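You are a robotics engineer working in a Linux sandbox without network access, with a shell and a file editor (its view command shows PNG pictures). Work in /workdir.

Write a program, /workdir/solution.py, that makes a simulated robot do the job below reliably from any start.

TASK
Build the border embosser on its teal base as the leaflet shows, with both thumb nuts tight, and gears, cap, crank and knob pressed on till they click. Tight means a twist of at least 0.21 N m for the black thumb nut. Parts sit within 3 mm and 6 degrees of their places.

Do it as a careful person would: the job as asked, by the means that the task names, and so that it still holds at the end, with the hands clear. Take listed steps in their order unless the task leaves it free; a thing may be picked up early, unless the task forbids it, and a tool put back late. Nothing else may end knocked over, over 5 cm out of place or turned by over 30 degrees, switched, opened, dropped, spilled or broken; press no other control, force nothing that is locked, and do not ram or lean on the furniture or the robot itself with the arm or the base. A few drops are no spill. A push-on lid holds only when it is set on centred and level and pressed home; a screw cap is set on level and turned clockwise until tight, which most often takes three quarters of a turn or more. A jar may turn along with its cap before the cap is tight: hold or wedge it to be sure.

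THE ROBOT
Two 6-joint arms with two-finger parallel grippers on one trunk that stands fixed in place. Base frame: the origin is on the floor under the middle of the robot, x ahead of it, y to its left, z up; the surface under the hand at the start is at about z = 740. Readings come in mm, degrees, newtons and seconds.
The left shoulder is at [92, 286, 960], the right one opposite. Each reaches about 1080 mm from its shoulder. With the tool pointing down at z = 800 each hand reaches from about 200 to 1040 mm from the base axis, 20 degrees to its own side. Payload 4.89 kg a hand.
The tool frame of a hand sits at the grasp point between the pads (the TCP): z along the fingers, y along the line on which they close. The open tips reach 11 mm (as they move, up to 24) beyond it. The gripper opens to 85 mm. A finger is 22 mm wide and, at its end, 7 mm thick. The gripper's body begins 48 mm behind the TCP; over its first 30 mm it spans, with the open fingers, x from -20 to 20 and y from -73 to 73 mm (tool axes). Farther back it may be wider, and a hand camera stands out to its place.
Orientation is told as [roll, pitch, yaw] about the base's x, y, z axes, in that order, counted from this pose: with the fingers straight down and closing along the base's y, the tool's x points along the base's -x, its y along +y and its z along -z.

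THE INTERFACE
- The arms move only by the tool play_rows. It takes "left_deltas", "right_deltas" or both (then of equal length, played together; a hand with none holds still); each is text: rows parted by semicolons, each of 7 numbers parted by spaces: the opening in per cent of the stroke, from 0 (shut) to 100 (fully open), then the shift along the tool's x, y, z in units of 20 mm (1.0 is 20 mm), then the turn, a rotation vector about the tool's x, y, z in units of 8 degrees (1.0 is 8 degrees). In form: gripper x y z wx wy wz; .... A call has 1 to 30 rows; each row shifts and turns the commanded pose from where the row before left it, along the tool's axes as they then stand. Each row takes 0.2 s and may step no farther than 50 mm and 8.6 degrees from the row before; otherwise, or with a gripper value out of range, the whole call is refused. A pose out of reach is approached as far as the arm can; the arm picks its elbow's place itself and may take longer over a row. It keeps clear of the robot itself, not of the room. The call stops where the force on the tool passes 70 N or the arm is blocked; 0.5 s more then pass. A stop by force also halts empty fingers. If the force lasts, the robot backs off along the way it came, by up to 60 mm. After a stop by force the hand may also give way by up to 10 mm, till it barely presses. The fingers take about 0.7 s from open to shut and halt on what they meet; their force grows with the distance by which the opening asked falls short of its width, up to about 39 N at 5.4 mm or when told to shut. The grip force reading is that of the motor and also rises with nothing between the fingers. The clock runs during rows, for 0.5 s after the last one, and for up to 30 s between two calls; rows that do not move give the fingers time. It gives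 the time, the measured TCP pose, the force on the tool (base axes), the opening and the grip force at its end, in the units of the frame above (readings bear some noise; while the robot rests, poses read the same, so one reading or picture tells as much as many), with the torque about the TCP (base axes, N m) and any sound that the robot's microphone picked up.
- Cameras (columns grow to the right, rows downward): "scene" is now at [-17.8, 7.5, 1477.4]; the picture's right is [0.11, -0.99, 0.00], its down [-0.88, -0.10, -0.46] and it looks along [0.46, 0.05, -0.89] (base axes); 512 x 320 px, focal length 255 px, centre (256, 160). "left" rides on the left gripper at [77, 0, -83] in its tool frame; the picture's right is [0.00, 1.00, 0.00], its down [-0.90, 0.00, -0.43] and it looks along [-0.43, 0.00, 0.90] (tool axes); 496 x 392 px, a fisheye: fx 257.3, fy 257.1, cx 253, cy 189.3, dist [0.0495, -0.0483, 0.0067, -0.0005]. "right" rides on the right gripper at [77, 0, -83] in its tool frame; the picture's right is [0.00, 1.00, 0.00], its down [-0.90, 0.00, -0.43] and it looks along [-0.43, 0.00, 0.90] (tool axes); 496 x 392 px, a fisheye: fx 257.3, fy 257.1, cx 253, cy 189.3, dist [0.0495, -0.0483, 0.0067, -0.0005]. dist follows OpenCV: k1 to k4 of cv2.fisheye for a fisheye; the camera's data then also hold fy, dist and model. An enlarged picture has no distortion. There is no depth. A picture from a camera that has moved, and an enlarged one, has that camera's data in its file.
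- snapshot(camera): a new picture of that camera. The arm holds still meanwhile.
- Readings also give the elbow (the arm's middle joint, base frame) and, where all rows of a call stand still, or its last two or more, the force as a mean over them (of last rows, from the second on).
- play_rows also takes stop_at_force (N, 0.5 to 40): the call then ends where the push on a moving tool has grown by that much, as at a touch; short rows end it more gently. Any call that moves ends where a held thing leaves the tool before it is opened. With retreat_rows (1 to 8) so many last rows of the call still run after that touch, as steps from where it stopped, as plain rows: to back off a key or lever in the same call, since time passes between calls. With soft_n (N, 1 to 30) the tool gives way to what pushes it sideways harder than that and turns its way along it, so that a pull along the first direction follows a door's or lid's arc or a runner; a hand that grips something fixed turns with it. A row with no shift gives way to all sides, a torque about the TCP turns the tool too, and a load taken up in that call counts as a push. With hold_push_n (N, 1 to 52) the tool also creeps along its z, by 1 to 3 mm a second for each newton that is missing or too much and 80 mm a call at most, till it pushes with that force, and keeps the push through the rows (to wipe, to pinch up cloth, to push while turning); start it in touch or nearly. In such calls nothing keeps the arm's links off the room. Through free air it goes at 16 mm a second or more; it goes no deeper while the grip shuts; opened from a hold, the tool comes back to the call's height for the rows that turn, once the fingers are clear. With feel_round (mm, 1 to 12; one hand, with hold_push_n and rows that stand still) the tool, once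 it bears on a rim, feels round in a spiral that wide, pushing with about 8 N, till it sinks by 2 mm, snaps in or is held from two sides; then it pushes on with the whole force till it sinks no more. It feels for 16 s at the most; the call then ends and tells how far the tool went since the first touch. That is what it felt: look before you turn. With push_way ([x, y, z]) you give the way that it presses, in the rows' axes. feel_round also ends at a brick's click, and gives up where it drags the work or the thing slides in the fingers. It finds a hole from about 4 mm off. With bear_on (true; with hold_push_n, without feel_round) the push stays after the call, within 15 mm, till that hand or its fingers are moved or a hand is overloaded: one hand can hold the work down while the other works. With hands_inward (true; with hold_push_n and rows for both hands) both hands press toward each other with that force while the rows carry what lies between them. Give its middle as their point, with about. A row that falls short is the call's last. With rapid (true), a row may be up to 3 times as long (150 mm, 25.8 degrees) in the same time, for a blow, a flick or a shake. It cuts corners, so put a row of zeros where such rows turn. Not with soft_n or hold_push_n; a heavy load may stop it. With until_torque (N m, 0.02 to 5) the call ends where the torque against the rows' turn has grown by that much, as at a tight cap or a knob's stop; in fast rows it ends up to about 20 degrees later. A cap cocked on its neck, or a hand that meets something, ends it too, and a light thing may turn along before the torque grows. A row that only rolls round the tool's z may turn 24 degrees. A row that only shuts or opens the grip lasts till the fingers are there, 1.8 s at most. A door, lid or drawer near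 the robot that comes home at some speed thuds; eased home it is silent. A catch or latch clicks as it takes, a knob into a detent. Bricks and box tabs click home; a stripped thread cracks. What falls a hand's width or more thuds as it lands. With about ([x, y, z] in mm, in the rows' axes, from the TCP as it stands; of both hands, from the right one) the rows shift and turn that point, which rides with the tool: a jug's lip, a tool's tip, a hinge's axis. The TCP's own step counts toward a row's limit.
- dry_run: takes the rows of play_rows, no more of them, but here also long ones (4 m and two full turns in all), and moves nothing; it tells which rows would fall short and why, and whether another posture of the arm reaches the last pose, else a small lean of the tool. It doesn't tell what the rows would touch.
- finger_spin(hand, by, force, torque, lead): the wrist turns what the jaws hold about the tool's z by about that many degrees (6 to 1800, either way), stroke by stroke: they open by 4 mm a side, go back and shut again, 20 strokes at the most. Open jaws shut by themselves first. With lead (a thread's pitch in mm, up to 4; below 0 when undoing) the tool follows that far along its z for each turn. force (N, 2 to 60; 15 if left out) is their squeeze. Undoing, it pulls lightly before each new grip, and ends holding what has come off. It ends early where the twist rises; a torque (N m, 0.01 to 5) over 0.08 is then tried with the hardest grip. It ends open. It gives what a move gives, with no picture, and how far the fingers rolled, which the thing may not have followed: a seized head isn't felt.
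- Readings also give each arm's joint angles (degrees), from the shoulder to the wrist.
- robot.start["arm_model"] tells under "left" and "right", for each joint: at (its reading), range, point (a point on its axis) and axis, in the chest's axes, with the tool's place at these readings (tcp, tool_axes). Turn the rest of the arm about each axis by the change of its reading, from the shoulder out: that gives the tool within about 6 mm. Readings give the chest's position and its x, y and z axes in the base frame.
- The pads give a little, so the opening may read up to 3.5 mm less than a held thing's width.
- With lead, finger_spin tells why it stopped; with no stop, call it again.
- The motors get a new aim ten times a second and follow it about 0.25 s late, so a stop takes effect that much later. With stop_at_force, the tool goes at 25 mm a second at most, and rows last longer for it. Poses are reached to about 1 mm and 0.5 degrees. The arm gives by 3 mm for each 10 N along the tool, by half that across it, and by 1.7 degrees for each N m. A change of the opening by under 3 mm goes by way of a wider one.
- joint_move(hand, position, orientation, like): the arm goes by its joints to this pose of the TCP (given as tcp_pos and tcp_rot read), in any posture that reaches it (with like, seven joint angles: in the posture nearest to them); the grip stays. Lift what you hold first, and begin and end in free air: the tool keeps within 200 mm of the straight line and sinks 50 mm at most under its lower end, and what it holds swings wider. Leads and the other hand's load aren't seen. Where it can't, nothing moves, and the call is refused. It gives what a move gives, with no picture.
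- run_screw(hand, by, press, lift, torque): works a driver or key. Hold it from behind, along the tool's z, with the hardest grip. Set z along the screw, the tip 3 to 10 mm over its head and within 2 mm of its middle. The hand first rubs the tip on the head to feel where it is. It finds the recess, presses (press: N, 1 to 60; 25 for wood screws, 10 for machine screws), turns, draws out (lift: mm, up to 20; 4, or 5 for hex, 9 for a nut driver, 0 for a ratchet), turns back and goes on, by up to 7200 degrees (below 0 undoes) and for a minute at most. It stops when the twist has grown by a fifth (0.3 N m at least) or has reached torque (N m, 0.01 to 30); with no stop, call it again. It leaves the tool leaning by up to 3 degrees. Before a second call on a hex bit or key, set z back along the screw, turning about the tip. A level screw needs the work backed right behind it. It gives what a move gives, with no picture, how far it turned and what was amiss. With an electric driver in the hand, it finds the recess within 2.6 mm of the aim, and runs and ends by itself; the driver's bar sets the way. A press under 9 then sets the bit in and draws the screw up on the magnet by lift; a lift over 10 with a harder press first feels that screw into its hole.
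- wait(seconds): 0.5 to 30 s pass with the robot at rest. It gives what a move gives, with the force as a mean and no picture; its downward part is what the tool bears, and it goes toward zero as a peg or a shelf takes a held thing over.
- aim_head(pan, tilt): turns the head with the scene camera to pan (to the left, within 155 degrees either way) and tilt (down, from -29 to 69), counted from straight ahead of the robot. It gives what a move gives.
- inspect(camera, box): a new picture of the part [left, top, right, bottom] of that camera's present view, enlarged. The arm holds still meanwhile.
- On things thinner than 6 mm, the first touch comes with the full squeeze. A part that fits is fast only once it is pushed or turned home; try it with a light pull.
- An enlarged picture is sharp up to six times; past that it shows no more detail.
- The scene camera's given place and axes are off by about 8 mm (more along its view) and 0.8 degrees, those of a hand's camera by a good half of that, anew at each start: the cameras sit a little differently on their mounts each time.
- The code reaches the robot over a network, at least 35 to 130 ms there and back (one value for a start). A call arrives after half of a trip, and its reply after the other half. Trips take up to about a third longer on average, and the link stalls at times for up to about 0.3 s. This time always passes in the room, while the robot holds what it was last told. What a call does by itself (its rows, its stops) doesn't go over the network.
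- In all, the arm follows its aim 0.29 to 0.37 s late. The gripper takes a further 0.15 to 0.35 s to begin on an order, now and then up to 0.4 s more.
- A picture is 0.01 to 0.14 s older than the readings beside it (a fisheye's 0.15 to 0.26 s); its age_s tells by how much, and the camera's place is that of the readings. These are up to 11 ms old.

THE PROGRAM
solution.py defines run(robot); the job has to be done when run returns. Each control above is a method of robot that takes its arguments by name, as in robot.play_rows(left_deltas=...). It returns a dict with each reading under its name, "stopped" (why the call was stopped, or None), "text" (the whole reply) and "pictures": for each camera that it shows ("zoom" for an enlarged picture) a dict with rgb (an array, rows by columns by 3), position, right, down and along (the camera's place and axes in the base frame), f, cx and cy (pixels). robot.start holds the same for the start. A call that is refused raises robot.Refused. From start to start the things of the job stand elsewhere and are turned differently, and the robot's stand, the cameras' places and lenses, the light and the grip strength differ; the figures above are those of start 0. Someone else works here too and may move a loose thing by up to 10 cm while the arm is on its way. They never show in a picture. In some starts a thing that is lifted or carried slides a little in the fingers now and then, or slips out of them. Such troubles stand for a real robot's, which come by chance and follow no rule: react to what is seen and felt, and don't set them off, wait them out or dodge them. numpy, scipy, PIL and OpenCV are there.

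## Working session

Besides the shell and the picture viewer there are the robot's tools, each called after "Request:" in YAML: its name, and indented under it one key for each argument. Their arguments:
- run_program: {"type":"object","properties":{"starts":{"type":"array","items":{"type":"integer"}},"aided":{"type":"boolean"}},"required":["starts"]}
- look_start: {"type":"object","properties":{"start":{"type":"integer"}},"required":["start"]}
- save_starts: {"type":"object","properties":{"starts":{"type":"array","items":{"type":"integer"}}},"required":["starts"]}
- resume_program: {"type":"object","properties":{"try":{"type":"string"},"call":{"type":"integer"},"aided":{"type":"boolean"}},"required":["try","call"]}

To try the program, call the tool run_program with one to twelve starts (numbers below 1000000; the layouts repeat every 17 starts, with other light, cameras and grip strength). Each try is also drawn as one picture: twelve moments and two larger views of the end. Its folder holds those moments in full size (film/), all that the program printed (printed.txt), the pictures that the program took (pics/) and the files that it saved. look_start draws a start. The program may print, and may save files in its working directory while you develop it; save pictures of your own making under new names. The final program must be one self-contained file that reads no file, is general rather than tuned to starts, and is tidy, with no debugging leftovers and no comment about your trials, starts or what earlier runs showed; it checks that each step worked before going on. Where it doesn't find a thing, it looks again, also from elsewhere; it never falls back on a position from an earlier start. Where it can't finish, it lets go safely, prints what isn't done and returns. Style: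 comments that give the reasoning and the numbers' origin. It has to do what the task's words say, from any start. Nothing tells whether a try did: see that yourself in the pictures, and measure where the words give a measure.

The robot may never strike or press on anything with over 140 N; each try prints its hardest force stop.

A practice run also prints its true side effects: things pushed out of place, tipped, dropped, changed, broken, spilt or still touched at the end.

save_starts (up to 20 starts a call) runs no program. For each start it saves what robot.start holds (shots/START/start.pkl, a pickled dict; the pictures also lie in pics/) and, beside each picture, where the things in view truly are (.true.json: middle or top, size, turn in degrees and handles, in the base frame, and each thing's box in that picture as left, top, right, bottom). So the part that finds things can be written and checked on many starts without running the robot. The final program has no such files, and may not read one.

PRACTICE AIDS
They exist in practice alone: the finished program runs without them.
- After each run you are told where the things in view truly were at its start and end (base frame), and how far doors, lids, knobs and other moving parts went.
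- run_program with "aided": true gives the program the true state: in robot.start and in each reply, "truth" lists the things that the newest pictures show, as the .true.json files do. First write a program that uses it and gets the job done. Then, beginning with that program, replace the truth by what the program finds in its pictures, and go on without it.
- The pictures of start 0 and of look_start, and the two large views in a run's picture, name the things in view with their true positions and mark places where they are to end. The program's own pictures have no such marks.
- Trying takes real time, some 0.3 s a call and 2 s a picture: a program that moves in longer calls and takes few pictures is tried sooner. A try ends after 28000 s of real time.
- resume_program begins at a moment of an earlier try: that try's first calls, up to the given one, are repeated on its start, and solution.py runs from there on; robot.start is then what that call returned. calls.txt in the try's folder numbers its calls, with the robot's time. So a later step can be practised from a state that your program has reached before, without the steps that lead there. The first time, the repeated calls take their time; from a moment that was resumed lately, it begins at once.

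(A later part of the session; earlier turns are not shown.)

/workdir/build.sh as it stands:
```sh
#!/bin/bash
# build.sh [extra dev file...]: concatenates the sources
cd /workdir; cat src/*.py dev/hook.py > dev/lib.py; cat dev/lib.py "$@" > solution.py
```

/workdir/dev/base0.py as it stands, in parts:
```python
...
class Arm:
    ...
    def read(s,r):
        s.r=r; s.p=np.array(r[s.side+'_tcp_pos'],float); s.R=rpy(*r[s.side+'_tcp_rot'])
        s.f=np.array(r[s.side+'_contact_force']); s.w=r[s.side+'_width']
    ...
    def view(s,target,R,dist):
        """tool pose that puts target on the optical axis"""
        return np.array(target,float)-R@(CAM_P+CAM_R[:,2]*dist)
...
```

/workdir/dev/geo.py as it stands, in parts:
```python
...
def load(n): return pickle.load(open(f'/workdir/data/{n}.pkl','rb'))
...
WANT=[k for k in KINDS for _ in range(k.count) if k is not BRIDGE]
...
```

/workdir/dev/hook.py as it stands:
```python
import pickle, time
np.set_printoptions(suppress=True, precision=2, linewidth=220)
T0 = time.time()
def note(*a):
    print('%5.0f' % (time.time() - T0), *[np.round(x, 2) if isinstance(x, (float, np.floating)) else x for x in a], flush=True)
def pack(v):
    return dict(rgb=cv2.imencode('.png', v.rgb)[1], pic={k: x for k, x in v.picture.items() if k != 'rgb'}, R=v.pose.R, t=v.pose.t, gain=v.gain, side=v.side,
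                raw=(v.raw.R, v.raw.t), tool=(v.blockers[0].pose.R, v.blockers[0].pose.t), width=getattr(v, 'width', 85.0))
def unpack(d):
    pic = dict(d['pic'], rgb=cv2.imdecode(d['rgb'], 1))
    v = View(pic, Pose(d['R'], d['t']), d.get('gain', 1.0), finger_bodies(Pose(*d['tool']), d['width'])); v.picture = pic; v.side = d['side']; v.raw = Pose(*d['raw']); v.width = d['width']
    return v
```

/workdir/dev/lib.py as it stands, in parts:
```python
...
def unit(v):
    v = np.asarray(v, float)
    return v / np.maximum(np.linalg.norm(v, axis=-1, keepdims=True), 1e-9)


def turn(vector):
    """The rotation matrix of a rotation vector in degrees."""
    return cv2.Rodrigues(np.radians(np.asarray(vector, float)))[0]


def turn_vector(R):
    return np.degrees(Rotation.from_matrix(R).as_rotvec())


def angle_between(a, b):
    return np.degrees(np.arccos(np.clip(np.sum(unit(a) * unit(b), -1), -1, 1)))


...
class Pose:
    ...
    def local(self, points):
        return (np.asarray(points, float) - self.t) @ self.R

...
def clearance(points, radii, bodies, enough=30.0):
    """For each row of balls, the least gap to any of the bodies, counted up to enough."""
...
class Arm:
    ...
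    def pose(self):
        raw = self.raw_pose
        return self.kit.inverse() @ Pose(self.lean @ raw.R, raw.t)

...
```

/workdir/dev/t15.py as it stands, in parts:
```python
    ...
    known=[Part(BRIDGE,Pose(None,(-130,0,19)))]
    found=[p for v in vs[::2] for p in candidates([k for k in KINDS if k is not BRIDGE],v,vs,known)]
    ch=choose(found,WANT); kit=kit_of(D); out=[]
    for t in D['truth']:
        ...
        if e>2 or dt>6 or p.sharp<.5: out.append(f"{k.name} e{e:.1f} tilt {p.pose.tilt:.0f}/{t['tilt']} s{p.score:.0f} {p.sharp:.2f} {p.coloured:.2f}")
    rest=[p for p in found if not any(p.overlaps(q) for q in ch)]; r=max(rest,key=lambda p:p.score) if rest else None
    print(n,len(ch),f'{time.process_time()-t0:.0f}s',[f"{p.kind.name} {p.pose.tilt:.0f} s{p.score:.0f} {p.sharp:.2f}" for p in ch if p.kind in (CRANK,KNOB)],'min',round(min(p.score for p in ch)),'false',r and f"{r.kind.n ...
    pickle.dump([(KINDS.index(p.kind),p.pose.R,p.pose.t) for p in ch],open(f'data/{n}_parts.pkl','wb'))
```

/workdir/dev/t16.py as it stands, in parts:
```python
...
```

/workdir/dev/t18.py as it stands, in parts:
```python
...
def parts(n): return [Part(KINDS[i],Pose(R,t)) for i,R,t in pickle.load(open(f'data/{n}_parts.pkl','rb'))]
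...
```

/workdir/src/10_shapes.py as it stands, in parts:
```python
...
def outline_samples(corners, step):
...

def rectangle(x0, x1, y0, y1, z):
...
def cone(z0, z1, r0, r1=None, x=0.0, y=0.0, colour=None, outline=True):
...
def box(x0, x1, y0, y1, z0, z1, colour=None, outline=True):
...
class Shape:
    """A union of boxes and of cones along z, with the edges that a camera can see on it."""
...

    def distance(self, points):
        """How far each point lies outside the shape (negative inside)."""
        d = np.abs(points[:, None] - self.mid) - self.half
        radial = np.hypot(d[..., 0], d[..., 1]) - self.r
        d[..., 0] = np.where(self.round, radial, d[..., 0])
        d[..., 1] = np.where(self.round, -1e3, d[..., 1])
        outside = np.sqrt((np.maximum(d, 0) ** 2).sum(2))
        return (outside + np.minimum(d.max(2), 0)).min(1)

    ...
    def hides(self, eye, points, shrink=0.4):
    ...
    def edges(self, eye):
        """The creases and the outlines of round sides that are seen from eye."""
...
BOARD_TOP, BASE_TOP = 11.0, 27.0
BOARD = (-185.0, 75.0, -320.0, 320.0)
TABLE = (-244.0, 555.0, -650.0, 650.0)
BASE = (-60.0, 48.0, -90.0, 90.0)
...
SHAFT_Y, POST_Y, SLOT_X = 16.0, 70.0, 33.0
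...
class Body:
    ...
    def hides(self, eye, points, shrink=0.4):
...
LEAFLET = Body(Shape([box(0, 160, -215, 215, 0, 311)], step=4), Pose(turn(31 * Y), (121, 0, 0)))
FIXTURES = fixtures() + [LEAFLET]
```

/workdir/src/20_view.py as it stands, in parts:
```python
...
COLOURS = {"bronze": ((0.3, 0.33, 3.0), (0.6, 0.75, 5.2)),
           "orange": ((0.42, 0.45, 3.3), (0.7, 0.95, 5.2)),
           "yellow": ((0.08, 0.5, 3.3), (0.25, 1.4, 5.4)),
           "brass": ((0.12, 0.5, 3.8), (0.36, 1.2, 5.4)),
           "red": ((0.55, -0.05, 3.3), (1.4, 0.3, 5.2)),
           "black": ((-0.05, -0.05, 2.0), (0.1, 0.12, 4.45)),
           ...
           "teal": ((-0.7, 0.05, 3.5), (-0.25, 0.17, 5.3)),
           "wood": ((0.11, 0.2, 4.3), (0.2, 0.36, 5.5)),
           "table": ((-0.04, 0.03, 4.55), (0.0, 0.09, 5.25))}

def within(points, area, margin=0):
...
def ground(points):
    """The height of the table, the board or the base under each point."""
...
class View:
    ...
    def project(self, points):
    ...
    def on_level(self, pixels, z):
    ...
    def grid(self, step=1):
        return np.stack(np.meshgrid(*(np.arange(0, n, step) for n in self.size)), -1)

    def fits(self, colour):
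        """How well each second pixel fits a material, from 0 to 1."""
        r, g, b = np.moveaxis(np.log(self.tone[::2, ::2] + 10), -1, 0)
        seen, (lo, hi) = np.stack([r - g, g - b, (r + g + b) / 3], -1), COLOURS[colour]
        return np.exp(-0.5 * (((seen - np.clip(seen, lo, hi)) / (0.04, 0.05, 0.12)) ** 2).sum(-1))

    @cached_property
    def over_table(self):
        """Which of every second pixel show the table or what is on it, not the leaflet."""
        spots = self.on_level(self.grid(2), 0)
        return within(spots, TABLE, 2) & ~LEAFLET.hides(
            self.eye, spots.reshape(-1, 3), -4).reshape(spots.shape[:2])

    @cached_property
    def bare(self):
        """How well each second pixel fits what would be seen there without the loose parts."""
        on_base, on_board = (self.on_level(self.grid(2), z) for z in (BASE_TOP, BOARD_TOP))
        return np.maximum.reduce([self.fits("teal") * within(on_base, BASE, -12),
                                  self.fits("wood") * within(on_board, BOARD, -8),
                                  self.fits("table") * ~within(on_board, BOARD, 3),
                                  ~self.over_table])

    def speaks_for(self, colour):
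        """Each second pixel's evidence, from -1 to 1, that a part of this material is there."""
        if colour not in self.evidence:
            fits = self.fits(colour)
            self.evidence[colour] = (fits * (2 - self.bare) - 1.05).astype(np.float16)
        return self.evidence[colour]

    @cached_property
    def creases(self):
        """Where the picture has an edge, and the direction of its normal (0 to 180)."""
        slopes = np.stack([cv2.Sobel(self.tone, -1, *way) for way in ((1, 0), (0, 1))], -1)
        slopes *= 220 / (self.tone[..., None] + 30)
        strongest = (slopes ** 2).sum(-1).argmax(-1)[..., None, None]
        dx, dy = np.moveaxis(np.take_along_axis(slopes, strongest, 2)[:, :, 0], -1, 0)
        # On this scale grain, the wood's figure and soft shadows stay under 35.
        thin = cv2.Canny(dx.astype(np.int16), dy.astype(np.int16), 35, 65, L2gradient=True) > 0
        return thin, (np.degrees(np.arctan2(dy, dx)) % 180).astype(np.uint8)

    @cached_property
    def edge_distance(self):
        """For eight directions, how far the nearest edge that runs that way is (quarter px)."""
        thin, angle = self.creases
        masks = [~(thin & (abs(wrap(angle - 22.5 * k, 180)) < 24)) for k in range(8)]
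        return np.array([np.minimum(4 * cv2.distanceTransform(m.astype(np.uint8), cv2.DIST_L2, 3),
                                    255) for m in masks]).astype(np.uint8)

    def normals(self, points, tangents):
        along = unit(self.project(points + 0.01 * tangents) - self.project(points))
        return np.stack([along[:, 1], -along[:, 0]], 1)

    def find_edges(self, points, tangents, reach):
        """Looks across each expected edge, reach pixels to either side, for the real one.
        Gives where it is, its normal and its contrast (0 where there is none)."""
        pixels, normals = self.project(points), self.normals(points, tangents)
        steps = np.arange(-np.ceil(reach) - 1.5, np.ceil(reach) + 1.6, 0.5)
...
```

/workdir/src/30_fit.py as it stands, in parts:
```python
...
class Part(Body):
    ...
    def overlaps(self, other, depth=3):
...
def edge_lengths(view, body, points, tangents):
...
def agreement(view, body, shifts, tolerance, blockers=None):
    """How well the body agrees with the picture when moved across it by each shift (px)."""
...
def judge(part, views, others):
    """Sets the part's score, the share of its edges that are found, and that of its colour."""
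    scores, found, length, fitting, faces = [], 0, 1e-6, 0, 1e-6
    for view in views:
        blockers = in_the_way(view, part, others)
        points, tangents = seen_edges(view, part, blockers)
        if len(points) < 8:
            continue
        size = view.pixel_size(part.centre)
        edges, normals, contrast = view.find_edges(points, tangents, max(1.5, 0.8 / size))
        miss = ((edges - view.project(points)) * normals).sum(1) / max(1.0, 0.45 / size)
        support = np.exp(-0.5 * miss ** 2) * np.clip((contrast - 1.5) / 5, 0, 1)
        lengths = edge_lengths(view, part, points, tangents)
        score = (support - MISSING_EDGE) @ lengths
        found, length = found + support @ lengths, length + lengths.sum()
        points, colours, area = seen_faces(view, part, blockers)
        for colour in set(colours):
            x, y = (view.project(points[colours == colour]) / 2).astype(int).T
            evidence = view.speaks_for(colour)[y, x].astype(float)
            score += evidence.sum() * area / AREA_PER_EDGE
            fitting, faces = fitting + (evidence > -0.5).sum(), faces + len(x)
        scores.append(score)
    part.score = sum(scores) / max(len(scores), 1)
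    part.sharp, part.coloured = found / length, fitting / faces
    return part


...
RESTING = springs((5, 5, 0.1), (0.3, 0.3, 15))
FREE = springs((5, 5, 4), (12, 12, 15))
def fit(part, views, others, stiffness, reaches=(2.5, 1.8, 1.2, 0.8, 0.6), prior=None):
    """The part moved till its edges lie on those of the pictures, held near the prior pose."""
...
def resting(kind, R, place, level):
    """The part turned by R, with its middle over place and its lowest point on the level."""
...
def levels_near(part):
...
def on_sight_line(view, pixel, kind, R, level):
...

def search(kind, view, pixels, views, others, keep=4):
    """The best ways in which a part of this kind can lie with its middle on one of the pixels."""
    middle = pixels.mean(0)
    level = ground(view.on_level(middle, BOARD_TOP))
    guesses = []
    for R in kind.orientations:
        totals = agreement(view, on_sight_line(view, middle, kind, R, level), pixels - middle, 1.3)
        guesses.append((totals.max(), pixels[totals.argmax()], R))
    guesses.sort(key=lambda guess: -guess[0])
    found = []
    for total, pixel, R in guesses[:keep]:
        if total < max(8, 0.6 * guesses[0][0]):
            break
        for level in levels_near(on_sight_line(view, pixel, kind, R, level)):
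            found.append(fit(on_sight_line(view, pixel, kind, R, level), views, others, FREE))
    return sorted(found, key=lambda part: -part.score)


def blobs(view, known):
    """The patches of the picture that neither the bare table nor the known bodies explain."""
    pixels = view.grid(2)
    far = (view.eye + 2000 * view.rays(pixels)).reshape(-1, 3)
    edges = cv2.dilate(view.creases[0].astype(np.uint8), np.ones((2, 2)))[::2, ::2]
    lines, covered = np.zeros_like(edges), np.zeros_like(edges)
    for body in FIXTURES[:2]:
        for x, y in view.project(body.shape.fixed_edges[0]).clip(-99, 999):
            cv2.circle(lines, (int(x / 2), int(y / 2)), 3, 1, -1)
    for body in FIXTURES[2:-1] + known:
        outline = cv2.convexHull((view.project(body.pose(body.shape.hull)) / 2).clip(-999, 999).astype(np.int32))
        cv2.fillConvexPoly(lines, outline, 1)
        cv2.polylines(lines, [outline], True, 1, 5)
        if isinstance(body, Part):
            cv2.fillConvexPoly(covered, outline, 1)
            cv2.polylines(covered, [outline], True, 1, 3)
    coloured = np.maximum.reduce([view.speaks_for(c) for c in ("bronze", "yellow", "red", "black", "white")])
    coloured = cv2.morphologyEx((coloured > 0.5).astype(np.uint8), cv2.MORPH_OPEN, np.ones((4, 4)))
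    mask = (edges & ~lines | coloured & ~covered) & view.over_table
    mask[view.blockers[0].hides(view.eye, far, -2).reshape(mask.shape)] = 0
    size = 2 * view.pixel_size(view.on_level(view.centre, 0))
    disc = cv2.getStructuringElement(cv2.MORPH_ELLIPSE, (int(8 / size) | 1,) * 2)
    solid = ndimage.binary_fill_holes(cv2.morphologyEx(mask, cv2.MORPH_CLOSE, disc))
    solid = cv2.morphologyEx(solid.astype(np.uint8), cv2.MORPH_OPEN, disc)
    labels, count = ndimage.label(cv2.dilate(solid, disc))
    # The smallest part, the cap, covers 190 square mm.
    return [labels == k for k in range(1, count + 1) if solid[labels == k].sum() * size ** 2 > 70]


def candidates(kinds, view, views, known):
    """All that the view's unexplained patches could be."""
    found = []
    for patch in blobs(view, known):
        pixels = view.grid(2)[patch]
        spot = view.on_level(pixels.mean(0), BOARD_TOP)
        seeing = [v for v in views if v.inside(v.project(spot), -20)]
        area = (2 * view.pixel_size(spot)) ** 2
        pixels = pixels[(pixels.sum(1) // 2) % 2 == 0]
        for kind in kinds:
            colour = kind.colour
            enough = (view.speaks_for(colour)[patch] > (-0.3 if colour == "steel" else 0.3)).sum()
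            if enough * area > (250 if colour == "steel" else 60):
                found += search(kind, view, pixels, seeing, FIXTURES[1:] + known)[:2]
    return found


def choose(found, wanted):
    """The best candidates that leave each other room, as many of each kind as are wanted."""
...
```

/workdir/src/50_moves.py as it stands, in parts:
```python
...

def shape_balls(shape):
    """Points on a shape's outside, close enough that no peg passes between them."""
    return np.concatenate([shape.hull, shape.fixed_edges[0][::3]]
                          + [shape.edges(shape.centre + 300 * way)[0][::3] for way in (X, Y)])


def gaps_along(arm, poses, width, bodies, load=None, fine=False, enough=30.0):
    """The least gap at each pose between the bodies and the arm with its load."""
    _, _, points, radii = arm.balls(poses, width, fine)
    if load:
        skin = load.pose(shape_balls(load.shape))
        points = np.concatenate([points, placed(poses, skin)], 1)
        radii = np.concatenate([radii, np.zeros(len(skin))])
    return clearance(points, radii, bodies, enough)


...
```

```bash
cd /workdir && cat > src/15_kinds.py <<'E'
class Kind:
    """A sort of part. Its origin is the middle of its underside as it sits in the embosser.

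    rests: the tilts from upright (about y, or a rotation vector) in which it lies on a level.
    leans: further tilts that it may have against an edge or on another part.
    grips: where the pads can hold it: closing axis (None if round), width, ranges across and in z.
    period: the turn about z after which it looks the same; 0 if it is round.
    """

    def __init__(self, name, count, shape, rests, leans, grips, period=0, reversible=False):
        self.name, self.count, self.shape, self.grips = name, count, shape, grips
        self.period, self.reversible = period, reversible
        self.rests, self.leans = ([turn(a if np.ndim(a) else a * Y) for a in tilts]
                                  for tilts in (rests, leans))
        self.colour = next((c for c in shape.colours if c != "steel"), "steel")

    @cached_property
    def orientations(self):
        """Each rest and lean at enough turns about the vertical that no edge is 3 mm off."""
        found = []
        for R in self.rests + self.leans:
            sweep = self.shape.reach * (1 if self.period else np.hypot(*R[:2, 2]))
            span = 180 if self.reversible or self.period == 180 and abs(R[2, 2]) > 0.99 else 360
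            steps = max(1, round(np.radians(span) * min(sweep, 32) / 5.5))
            found += [turn(span * k / steps * Z) @ R for k in range(steps)]
        return found


def roller(name, colour, length):
    shape = Shape([cone(0, 13, 3.87), cone(13, 58, 15.55, colour=colour), cone(58, length, 3.87)],
                  [(0.7, 3.8), (13.7, 15.3), (57.6, 15.3), (58, 3.87), (length - 1.1, 3.8)], "steel")
    return Kind(name, 1, shape, (0, 90), (78, 103), [(None, 7.7, (0, 0), (59, length - 1))])


def gear(colour):
    # The solid reaches to the teeth's tips; the rings follow their roots, the hub and the bore.
    shape = Shape([cone(1.5, 8.5, 17.6, outline=False), cone(0, 10, 14.2, outline=False),
                   cone(10, 16, 8.82)],
                  [(0, 14.2), (10, 14.2), (10, 8.9), (15.9, 8.85), (15.7, 4.2), (0, 5.3)], colour)
    return Kind(f"{colour} gear", 1, shape, (0, 180, 90, 147), (18, 36, 60, 165),
                [(None, 17.6, (0, 0), (10, 16)), (None, 34.6, (0, 0), (2, 8))])


BUSH = Kind("bush", 4, Shape(
    [cone(0, 9, 5.85), cone(9, 15, 10.42)],
    [(0, 4.3), (0.3, 5.6), (9, 5.85), (9.3, 10.4), (15.05, 10.2), (15.05, 5.43)], "bronze"),
    (0, 180, 63, 90), (20, 42, 120, 155),
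    [(None, 20.8, (0, 0), (9, 15)), (None, 11.7, (0, 0), (1, 9))])
GUIDE = Kind("guide", 2, Shape(
    [box(-14.87, 14.87, -5.9, 5.9, 0, 16), box(-14.87, -1.23, -5.9, 5.9, 16, 48.6),
     box(1.23, 14.87, -5.9, 5.9, 16, 48.6)], (), "white"),
    (0, 180, 90, 90 * X), (76 * X, 104 * X),
    [(Y, 11.9, (-14, 14), (1, 48)), (X, 29.8, (-5, 5), (1, 48))], 180)
BRASS_ROLLER = roller("brass roller", "brass", 111)
BLACK_ROLLER = roller("black roller", "black", 102)
SPACER = Kind("spacer", 2, Shape(
    [cone(0, 52, 8.85)], [(0, 8.72), (0, 5.41), (52, 8.72), (52, 5.41)], "steel"),
    (0, 90), (70, 110), [(None, 17.7, (0, 0), (1, 51))], reversible=True)
BRIDGE = Kind("bridge", 1, Shape(
    [box(-19, 19, -86, 86, 0, 10)],
    [(10, r, 0, side * y) for r, y in ((6.17, SHAFT_Y), (4.54, POST_Y)) for side in (1, -1)], "teal"),
    (0,), (), [(X, 38, (-12, 12), (0.5, 9.5))], 180)
NUT = Kind("thumb nut", 2, Shape(
    [cone(0, 6, 7.9), cone(6, 18.2, 14.2)],
    [(0, 7.8), (0, 5.3), (6, 7.9), (6.7, 14.1), (17.6, 14), (18.25, 4.25)], "black"),
    (0, 180, 90, 44), (20, 68, 120, 158), [(None, 28.3, (0, 0), (6.5, 17.8))])
ORANGE_GEAR, YELLOW_GEAR = gear("orange"), gear("yellow")
CAP = Kind("cap", 1, Shape(
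    [cone(0, 10.8, 7.93), cone(10.8, 12, 7.9, 6.8, outline=False)],
    [(0, 7.87), (0, 4.6), (10.7, 7.95)], "black"),
    (0, 180, 90), (35, 65, 130), [(None, 15.8, (0, 0), (0.5, 11))])
PIN_X = 52.0
CRANK = Kind("crank", 1, Shape(
    [cone(0, 25, 8.87), box(7, 58.5, -5.92, 5.92, 18.3, 25), cone(25, 41, 2.95, x=PIN_X)],
    [(0, 8.87), (0, 5.3), (25, 8.87), (25, 2.95, PIN_X, 0), (40.6, 2.7, PIN_X, 0)], "steel"),
    (20, turn_vector(turn(3 * Y) @ turn(90 * X)), turn_vector(turn(3 * Y) @ turn(-90 * X)), 162),
    (4, 33), [(None, 17.7, (0, 0), (1, 24)), (Y, 11.9, (12, 56), (18.5, 24.5))], 360)
KNOB = Kind("knob", 1, Shape(
    [cone(0, 17.3, 8.1), cone(17.3, 26.4, 8.1, 10.6), cone(26.4, 31.5, 10.6, 10.3),
     cone(31.5, 34.3, 10.3, 7.3)], [(0, 8.1), (0, 4), (33.1, 9.6)], "red"),
    (0, 180, 85), (25, 60, 110), [(None, 21.1, (0, 0), (24, 32)), (None, 16.2, (0, 0), (1, 17))])
KINDS = [BUSH, GUIDE, BRASS_ROLLER, BLACK_ROLLER, SPACER, BRIDGE, NUT, ORANGE_GEAR, YELLOW_GEAR,
         CAP, CRANK, KNOB]


E
python3 - <<'E'
p='src/20_view.py'; s=open(p).read()
a=s.index('    def fits(self, colour):'); b=s.index('    def speaks_for')
s=s[:a]+'''    @cached_property
    def hues(self):
        """Each second pixel's colour, in the terms of COLOURS."""
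        r, g, b = np.moveaxis(np.log(self.tone[::2, ::2] + 10), -1, 0)
        return np.stack([r - g, g - b, (r + g + b) / 3], -1)

    def fits(self, lo, hi, softness=(0.04, 0.05, 0.12)):
        """How well each second pixel fits a range of colours, from 0 to 1."""
        return np.exp(-0.5 * (((self.hues - np.clip(self.hues, lo, hi)) / softness) ** 2).sum(-1))

    @cached_property
    def over_table(self):
        """Which of every second pixel show the table or what is on it, not the leaflet."""
        spots = self.on_level(self.grid(2), 0)
        return within(spots, TABLE, 2) & ~LEAFLET.hides(
            self.eye, spots.reshape(-1, 3), -4).reshape(spots.shape[:2])

    @cached_property
    def bare(self):
        """How well each second pixel fits what would be seen there without the loose parts."""
        on_base, on_board = (self.on_level(self.grid(2), z) for z in (BASE_TOP, BOARD_TOP))
        bare = [self.fits(*COLOURS["teal"]) * within(on_base, BASE, -12),
                self.fits(*COLOURS["wood"]) * within(on_board, BOARD, -8), ~self.over_table]
        table = self.over_table & ~within(on_board, BOARD, 1)
        if table.sum() > 300:
            # The table has whatever colour most of it shows here, or is darker in the shade.
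            usual = np.median(self.hues[table], 0)
            bare.append(table * self.fits(usual - (0.015, 0.02, 1.2), usual + (0.015, 0.02, 0.2),
                                          (0.02, 0.02, 0.12)))
        return np.maximum.reduce(bare)

    @cached_property
    def board_rim(self):
        """The pixels of the board's edge and of the shadow beside it, which any long shape fits."""
        rim = np.zeros(self.size[::-1], np.uint8)
        for grow, z, value in ((7, 0, 1), (-1.2, BOARD_TOP, 0)):
            outline = outline_samples(rectangle(*(BOARD + grow * np.array([-1, 1, -1, 1])), z), 5)[0]
            outline = outline[self.pose.local(outline)[:, 2] > 20]
            if len(outline):
                cv2.fillPoly(rim, [np.rint(self.project(outline)).astype(np.int32)], value)
        return rim > 0

'''+s[b:]
s=s.replace("fits = self.fits(colour)","fits = self.fits(*COLOURS[colour])")
s=s.replace('''(0.2, 0.36, 5.5)),
           "table": ((-0.04, 0.03, 4.55), (0.0, 0.09, 5.25))}''','''(0.2, 0.36, 5.5))}''')
open(p,'w').write(s)
p='src/30_fit.py'; s=open(p).read()
s=s.replace('''        lengths = edge_lengths(view, part, points, tangents)
        score =''','''        lengths = edge_lengths(view, part, points, tangents)
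        x, y = np.rint(view.project(points)).astype(int).T
        lengths[view.board_rim[y, x] & (abs(tangents[:, :2]).max(1) > 0.96)] *= 0.15
        score =''')
a=s.index('def search('); b=s.index('def blobs(')
s=s[:a]+'''def misfit(part, others):
    """By how much the part would float or sink into what is round it."""
    gap = clearance(part.pose(part.shape.skin)[None], 0, others)[0]
    return max(abs(gap) - 1, 0)


def fit_loose(part, views, others):
    """Fits a part that lies about. The pictures tell a small part's tilt only to a few degrees,
    so a plain rest on the level is preferred wherever it fits nearly as well."""
    part = fit(part, views, others[1:], FREE)
    options = [part]
    for rest in part.kind.rests:
        R = part.pose.R
        if part.kind.period:
            down = min((rest[2], rest[2] * (-1, -1, 1))[:360 // part.kind.period],
                       key=lambda way: -way @ R[2])
        else:
            down = np.r_[unit(R[2, :2] + 1e-6) * np.hypot(*rest[2, :2]), rest[2, 2]]
        off = angle_between(down, R[2])
        if off < 14:
            R = turn(off * unit(np.cross(R @ down, Z))) @ R
            level = min(levels_near(part), key=lambda z: abs(z - part.lowest))
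            options.append(fit(resting(part.kind, R, part.centre, level), views, others[1:],
                               RESTING, (1.2, 0.8, 0.6)))
            options[-1].score += 0.07 * abs(options[-1].score)
    for option in options:
        option.score -= 6 * misfit(option, others)
    return max(options, key=lambda option: option.score)


def search(kind, view, pixels, views, others, keep=3):
    """The best ways in which a part of this kind can lie with its middle on one of the pixels."""
    middle = pixels.mean(0)
    level = ground(view.on_level(middle, BOARD_TOP))
    guesses = []
    for R in kind.orientations:
        totals = agreement(view, on_sight_line(view, middle, kind, R, level), pixels - middle, 1.3)
        guesses.append((totals.max(), pixels[totals.argmax()], R))
    # The best guesses, and the best with the part's axis plumb, which most often is right.
    guesses.sort(key=lambda guess: -guess[0])
    plumb = [guess for guess in guesses[keep:] if abs(guess[2][2, 2]) > 0.99]
    found = []
    for total, pixel, R in guesses[:keep] + plumb[:2]:
        if total > max(8, 0.6 * guesses[0][0]):
            for level in levels_near(on_sight_line(view, pixel, kind, R, level)):
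                found.append(fit_loose(on_sight_line(view, pixel, kind, R, level), views, others))
    return sorted(found, key=lambda part: -part.score)


'''+s[b:]
s=s.replace('''    lines, covered = np.zeros_like(edges), np.zeros_like(edges)
    for body in FIXTURES[:2]:
        for x, y in view.project(body.shape.fixed_edges[0]).clip(-99, 999):
            cv2.circle(lines, (int(x / 2), int(y / 2)), 3, 1, -1)
''','''    lines, covered = view.board_rim[::2, ::2].astype(np.uint8), np.zeros_like(edges)
''')
s=s.replace('FIXTURES[1:] + known)[:2]','FIXTURES + known)[:2]')
s+='''def find_parts(wanted, leading, views, known):
    """Looks for the wanted kinds in the leading views, and checks them against all views.
    Steel has no colour of its own, so it is looked for only where nothing else was found."""
    chosen = []
    for steel in (False, True):
        kinds = [kind for kind in KINDS if kind in wanted and (kind.colour == "steel") == steel]
        found = [p for view in leading for p in candidates(kinds, view, views, known + chosen)]
        chosen += choose([p for p in found if not any(p.overlaps(q) for q in known + chosen)], wanted)
    return chosen


'''
open(p,'w').write(s)
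p='src/10_shapes.py'; s=open(p).read()
s=s.replace('''    def distance(self, points):''','''    @cached_property
    def skin(self):
        """Points on the outside, close enough that no peg passes between them."""
        return np.concatenate([self.hull, self.fixed_edges[0][::3]] + [
            self.edges(self.centre + 300 * way)[0][::3] for way in (X, Y, X + Y, X - Y)])

    def distance(self, points):''')
open(p,'w').write(s)
p='src/50_moves.py'; s=open(p).read()
a=s.index('def shape_balls'); b=s.index('def gaps_along')
s=s[:a]+s[b:]; s=s.replace('shape_balls(load.shape)','load.shape.skin')
open(p,'w').write(s)
p='dev/t15.py'; s=open(p).read()
s=s.replace("found=[p for v in vs[::2] for p in candidates([k for k in KINDS if k is not BRIDGE],v,vs,known)]\n    ch=choose(found,WANT)","ch=find_parts(WANT,vs[::2],vs,known)")
s=s.replace("    rest=[p for p in found if not any(p.overlaps(q) for q in ch)]; r=max(rest,key=lambda p:p.score) if rest else None\n","").replace(""",'false',r and f"{r.kind.name} {r.score:.0f} {r.sharp:.2f}\"""","")
open(p,'w').write(s)
E
./build.sh; export OMP_NUM_THREADS=1; (python3 dev/t15.py 17 18 19 20 22 23 24 > tmp/a.txt 2>&1 &  python3 dev/t15.py 25 26 28 29 31 32 33 > tmp/b.txt 2>&1; wait); cat tmp/a.txt tmp/b.txt
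```

```text
17 17 50s ['knob 3 s101 0.77', 'crank 5 s180 0.68'] min 81 ['bush e1.9 tilt 0/10 s111 0.84 0.92']
18 17 41s ['knob 0 s100 0.67', 'crank 10 s147 0.68'] min 71 []
19 17 47s ['knob 0 s99 0.70', 'crank 20 s173 0.70'] min 53 ['MISSED guide [  58. -242.   35.] tilt 0', 'MISSED spacer [  37. -352.    9.] tilt 90']
20 17 46s ['knob 0 s87 0.65', 'crank 4 s211 0.68'] min 78 ['bush e1.4 tilt 8/0 s112 0.83 0.95']
22 16 51s ['knob 0 s72 0.68', 'crank 90 s186 0.66'] min 54 ['MISSED guide [  3. 257.  35.] tilt 0', 'MISSED spacer [ 47. 355.   9.] tilt 90']
23 17 56s ['knob 2 s97 0.77', 'crank 32 s165 0.66'] min 56 []
24 17 47s ['knob 0 s82 0.61', 'crank 20 s126 0.56'] min 53 ['bush e1.5 tilt 180/63 s53 0.50 0.75']
25 17 44s ['knob 0 s91 0.65', 'crank 6 s182 0.61'] min 59 []
26 17 42s ['knob 0 s88 0.64', 'crank 20 s113 0.54'] min 66 []
28 17 45s ['knob 3 s97 0.73', 'crank 20 s208 0.63'] min 79 []
29 17 48s ['knob 0 s100 0.71', 'crank 19 s150 0.58'] min 50 []
31 17 47s ['knob 86 s150 0.83', 'crank 6 s121 0.63'] min 63 []
32 17 55s ['knob 0 s97 0.68', 'crank 20 s189 0.70'] min 74 []
33 17 48s ['knob 3 s99 0.73', 'crank 90 s236 0.69'] min 66 ['MISSED spacer [ -96. -257.   37.] tilt 0']
```

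```bash
cd /workdir && python3 - <<'E'
p='src/30_fit.py'; s=open(p).read()
s=s.replace('''    Steel has no colour of its own, so it is looked for only where nothing else was found."""''','''    Steel and white are much like the table, so they are looked for where nothing else was."""''')
s=s.replace('''    for steel in (False, True):
        kinds = [kind for kind in KINDS if kind in wanted and (kind.colour == "steel") == steel]''','''    for pale in (False, True):
        kinds = [k for k in KINDS if k in wanted and (k.colour in ("steel", "white")) == pale]''')
open(p,'w').write(s)
E
./build.sh; export OMP_NUM_THREADS=1; python3 dev/t15.py 19 22 > tmp/a.txt & python3 -m cProfile -s tottime dev/t15.py 33 | head -28 | cut -c1-150; wait; cat tmp/a.txt; python3 dev/t16.py 33:-96,-257,37 24:84,266,8 19:37,-352,9
```

```text
33 17 56s ['knob 3 s99 0.73', 'crank 90 s236 0.69'] min 66 ['MISSED spacer [ -96. -257.   37.] tilt 0']
         13521293 function calls (13503478 primitive calls) in 57.167 seconds

   Ordered by: internal time

   ncalls  tottime  percall  cumtime  percall filename:lineno(function)
    19306   20.164    0.001   21.869    0.001 lib.py:628(looked_up)
   760664    7.702    0.000    7.702    0.000 {method 'reduce' of 'numpy.ufunc' objects}
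    71542    5.166    0.000    9.907    0.000 lib.py:173(hits)
     8701    4.406    0.001   36.352    0.004 lib.py:626(agreement)
    28023    1.942    0.000    1.942    0.000 {method 'take' of 'numpy.ndarray' objects}
    10527    1.030    0.000    3.129    0.000 lib.py:504(find_edges)
   108176    0.840    0.000    1.253    0.000 lib.py:407(project)
   272098    0.838    0.000    0.883    0.000 lib.py:59(local)
   298810    0.835    0.000    2.070    0.000 _linalg.py:2623(norm)
   306081    0.787    0.000    0.843    0.000 lib.py:56(__call__)
    19795    0.721    0.000    6.535    0.000 lib.py:192(edges)
     4278    0.682    0.000    2.030    0.000 lib.py:570(in_the_way)
   103767    0.661    0.000    0.661    0.000 {method 'astype' of 'numpy.ndarray' objects}
    64559    0.649    0.000    2.218    0.000 lib.py:89(line_samples)
    10741    0.543    0.000    4.162    0.000 lib.py:598(seen_faces)
     2077    0.513    0.000    1.414    0.001 lib.py:678(pose_step)
   118196    0.335    0.000    0.335    0.000 _methods.py:98(_clip)
    10527    0.334    0.000    0.334    0.000 {remap}
    97562    0.330    0.000    0.997    0.000 lib.py:24(unit)
    19437    0.324    0.000    1.057    0.000 numeric.py:1556(cross)
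    64559    0.315    0.000    0.539    0.000 _shape_base_impl.py:1211(tile)
    20184    0.278    0.000    0.374    0.000 lib.py:411(rays)
19 17 46s ['knob 0 s99 0.70', 'crank 20 s173 0.70'] min 53 ['MISSED guide [  58. -242.   35.] tilt 0', 'MISSED spacer [  37. -352.    9.] tilt 90']
22 17 46s ['knob 0 s72 0.68', 'crank 90 s186 0.66'] min 54 ['spacer e1.4 tilt 90/90 s141 0.49 0.99']
```

View /workdir/tmp/s.png

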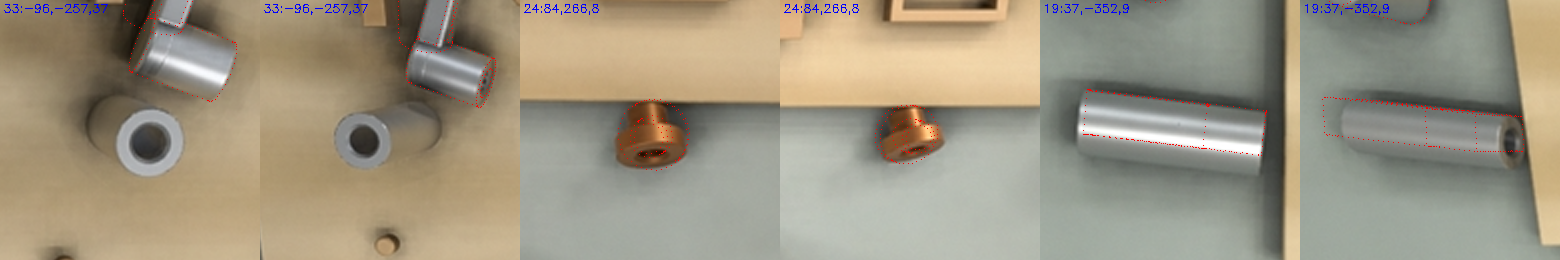

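```bash
cd /workdir && ls && wc -l src/*.py dev/*.py && cat build.sh
```

```text
build.sh
data
dev
mont.py
pics
runs
shots
solution.py
src
start0
tmp
    84 src/00_head.py
   186 src/10_shapes.py
    85 src/15_kinds.py
   193 src/20_view.py
   308 src/30_fit.py
   260 src/40_arm.py
   194 src/50_moves.py
    71 dev/base0.py
    26 dev/collect.py
    48 dev/geo.py
    12 dev/hook.py
  1322 dev/lib.py
    16 dev/recal.py
    21 dev/t1.py
     8 dev/t10.py
    15 dev/t11.py
    40 dev/t12.py
    37 dev/t13.py
    10 dev/t14.py
    16 dev/t15.py
    12 dev/t16.py
    13 dev/t17.py
    37 dev/t18.py
     7 dev/t2.py
    31 dev/t3.py
     8 dev/t4.py
     7 dev/t5.py
    39 dev/t6.py
    30 dev/t7.py
     4 dev/t8.py
    13 dev/t9.py
    74 dev/vis0.py
  3227 total
#!/bin/bash
# build.sh [extra dev file...]: concatenates the sources
cd /workdir; cat src/*.py dev/hook.py > dev/lib.py; cat dev/lib.py "$@" > solution.py
```

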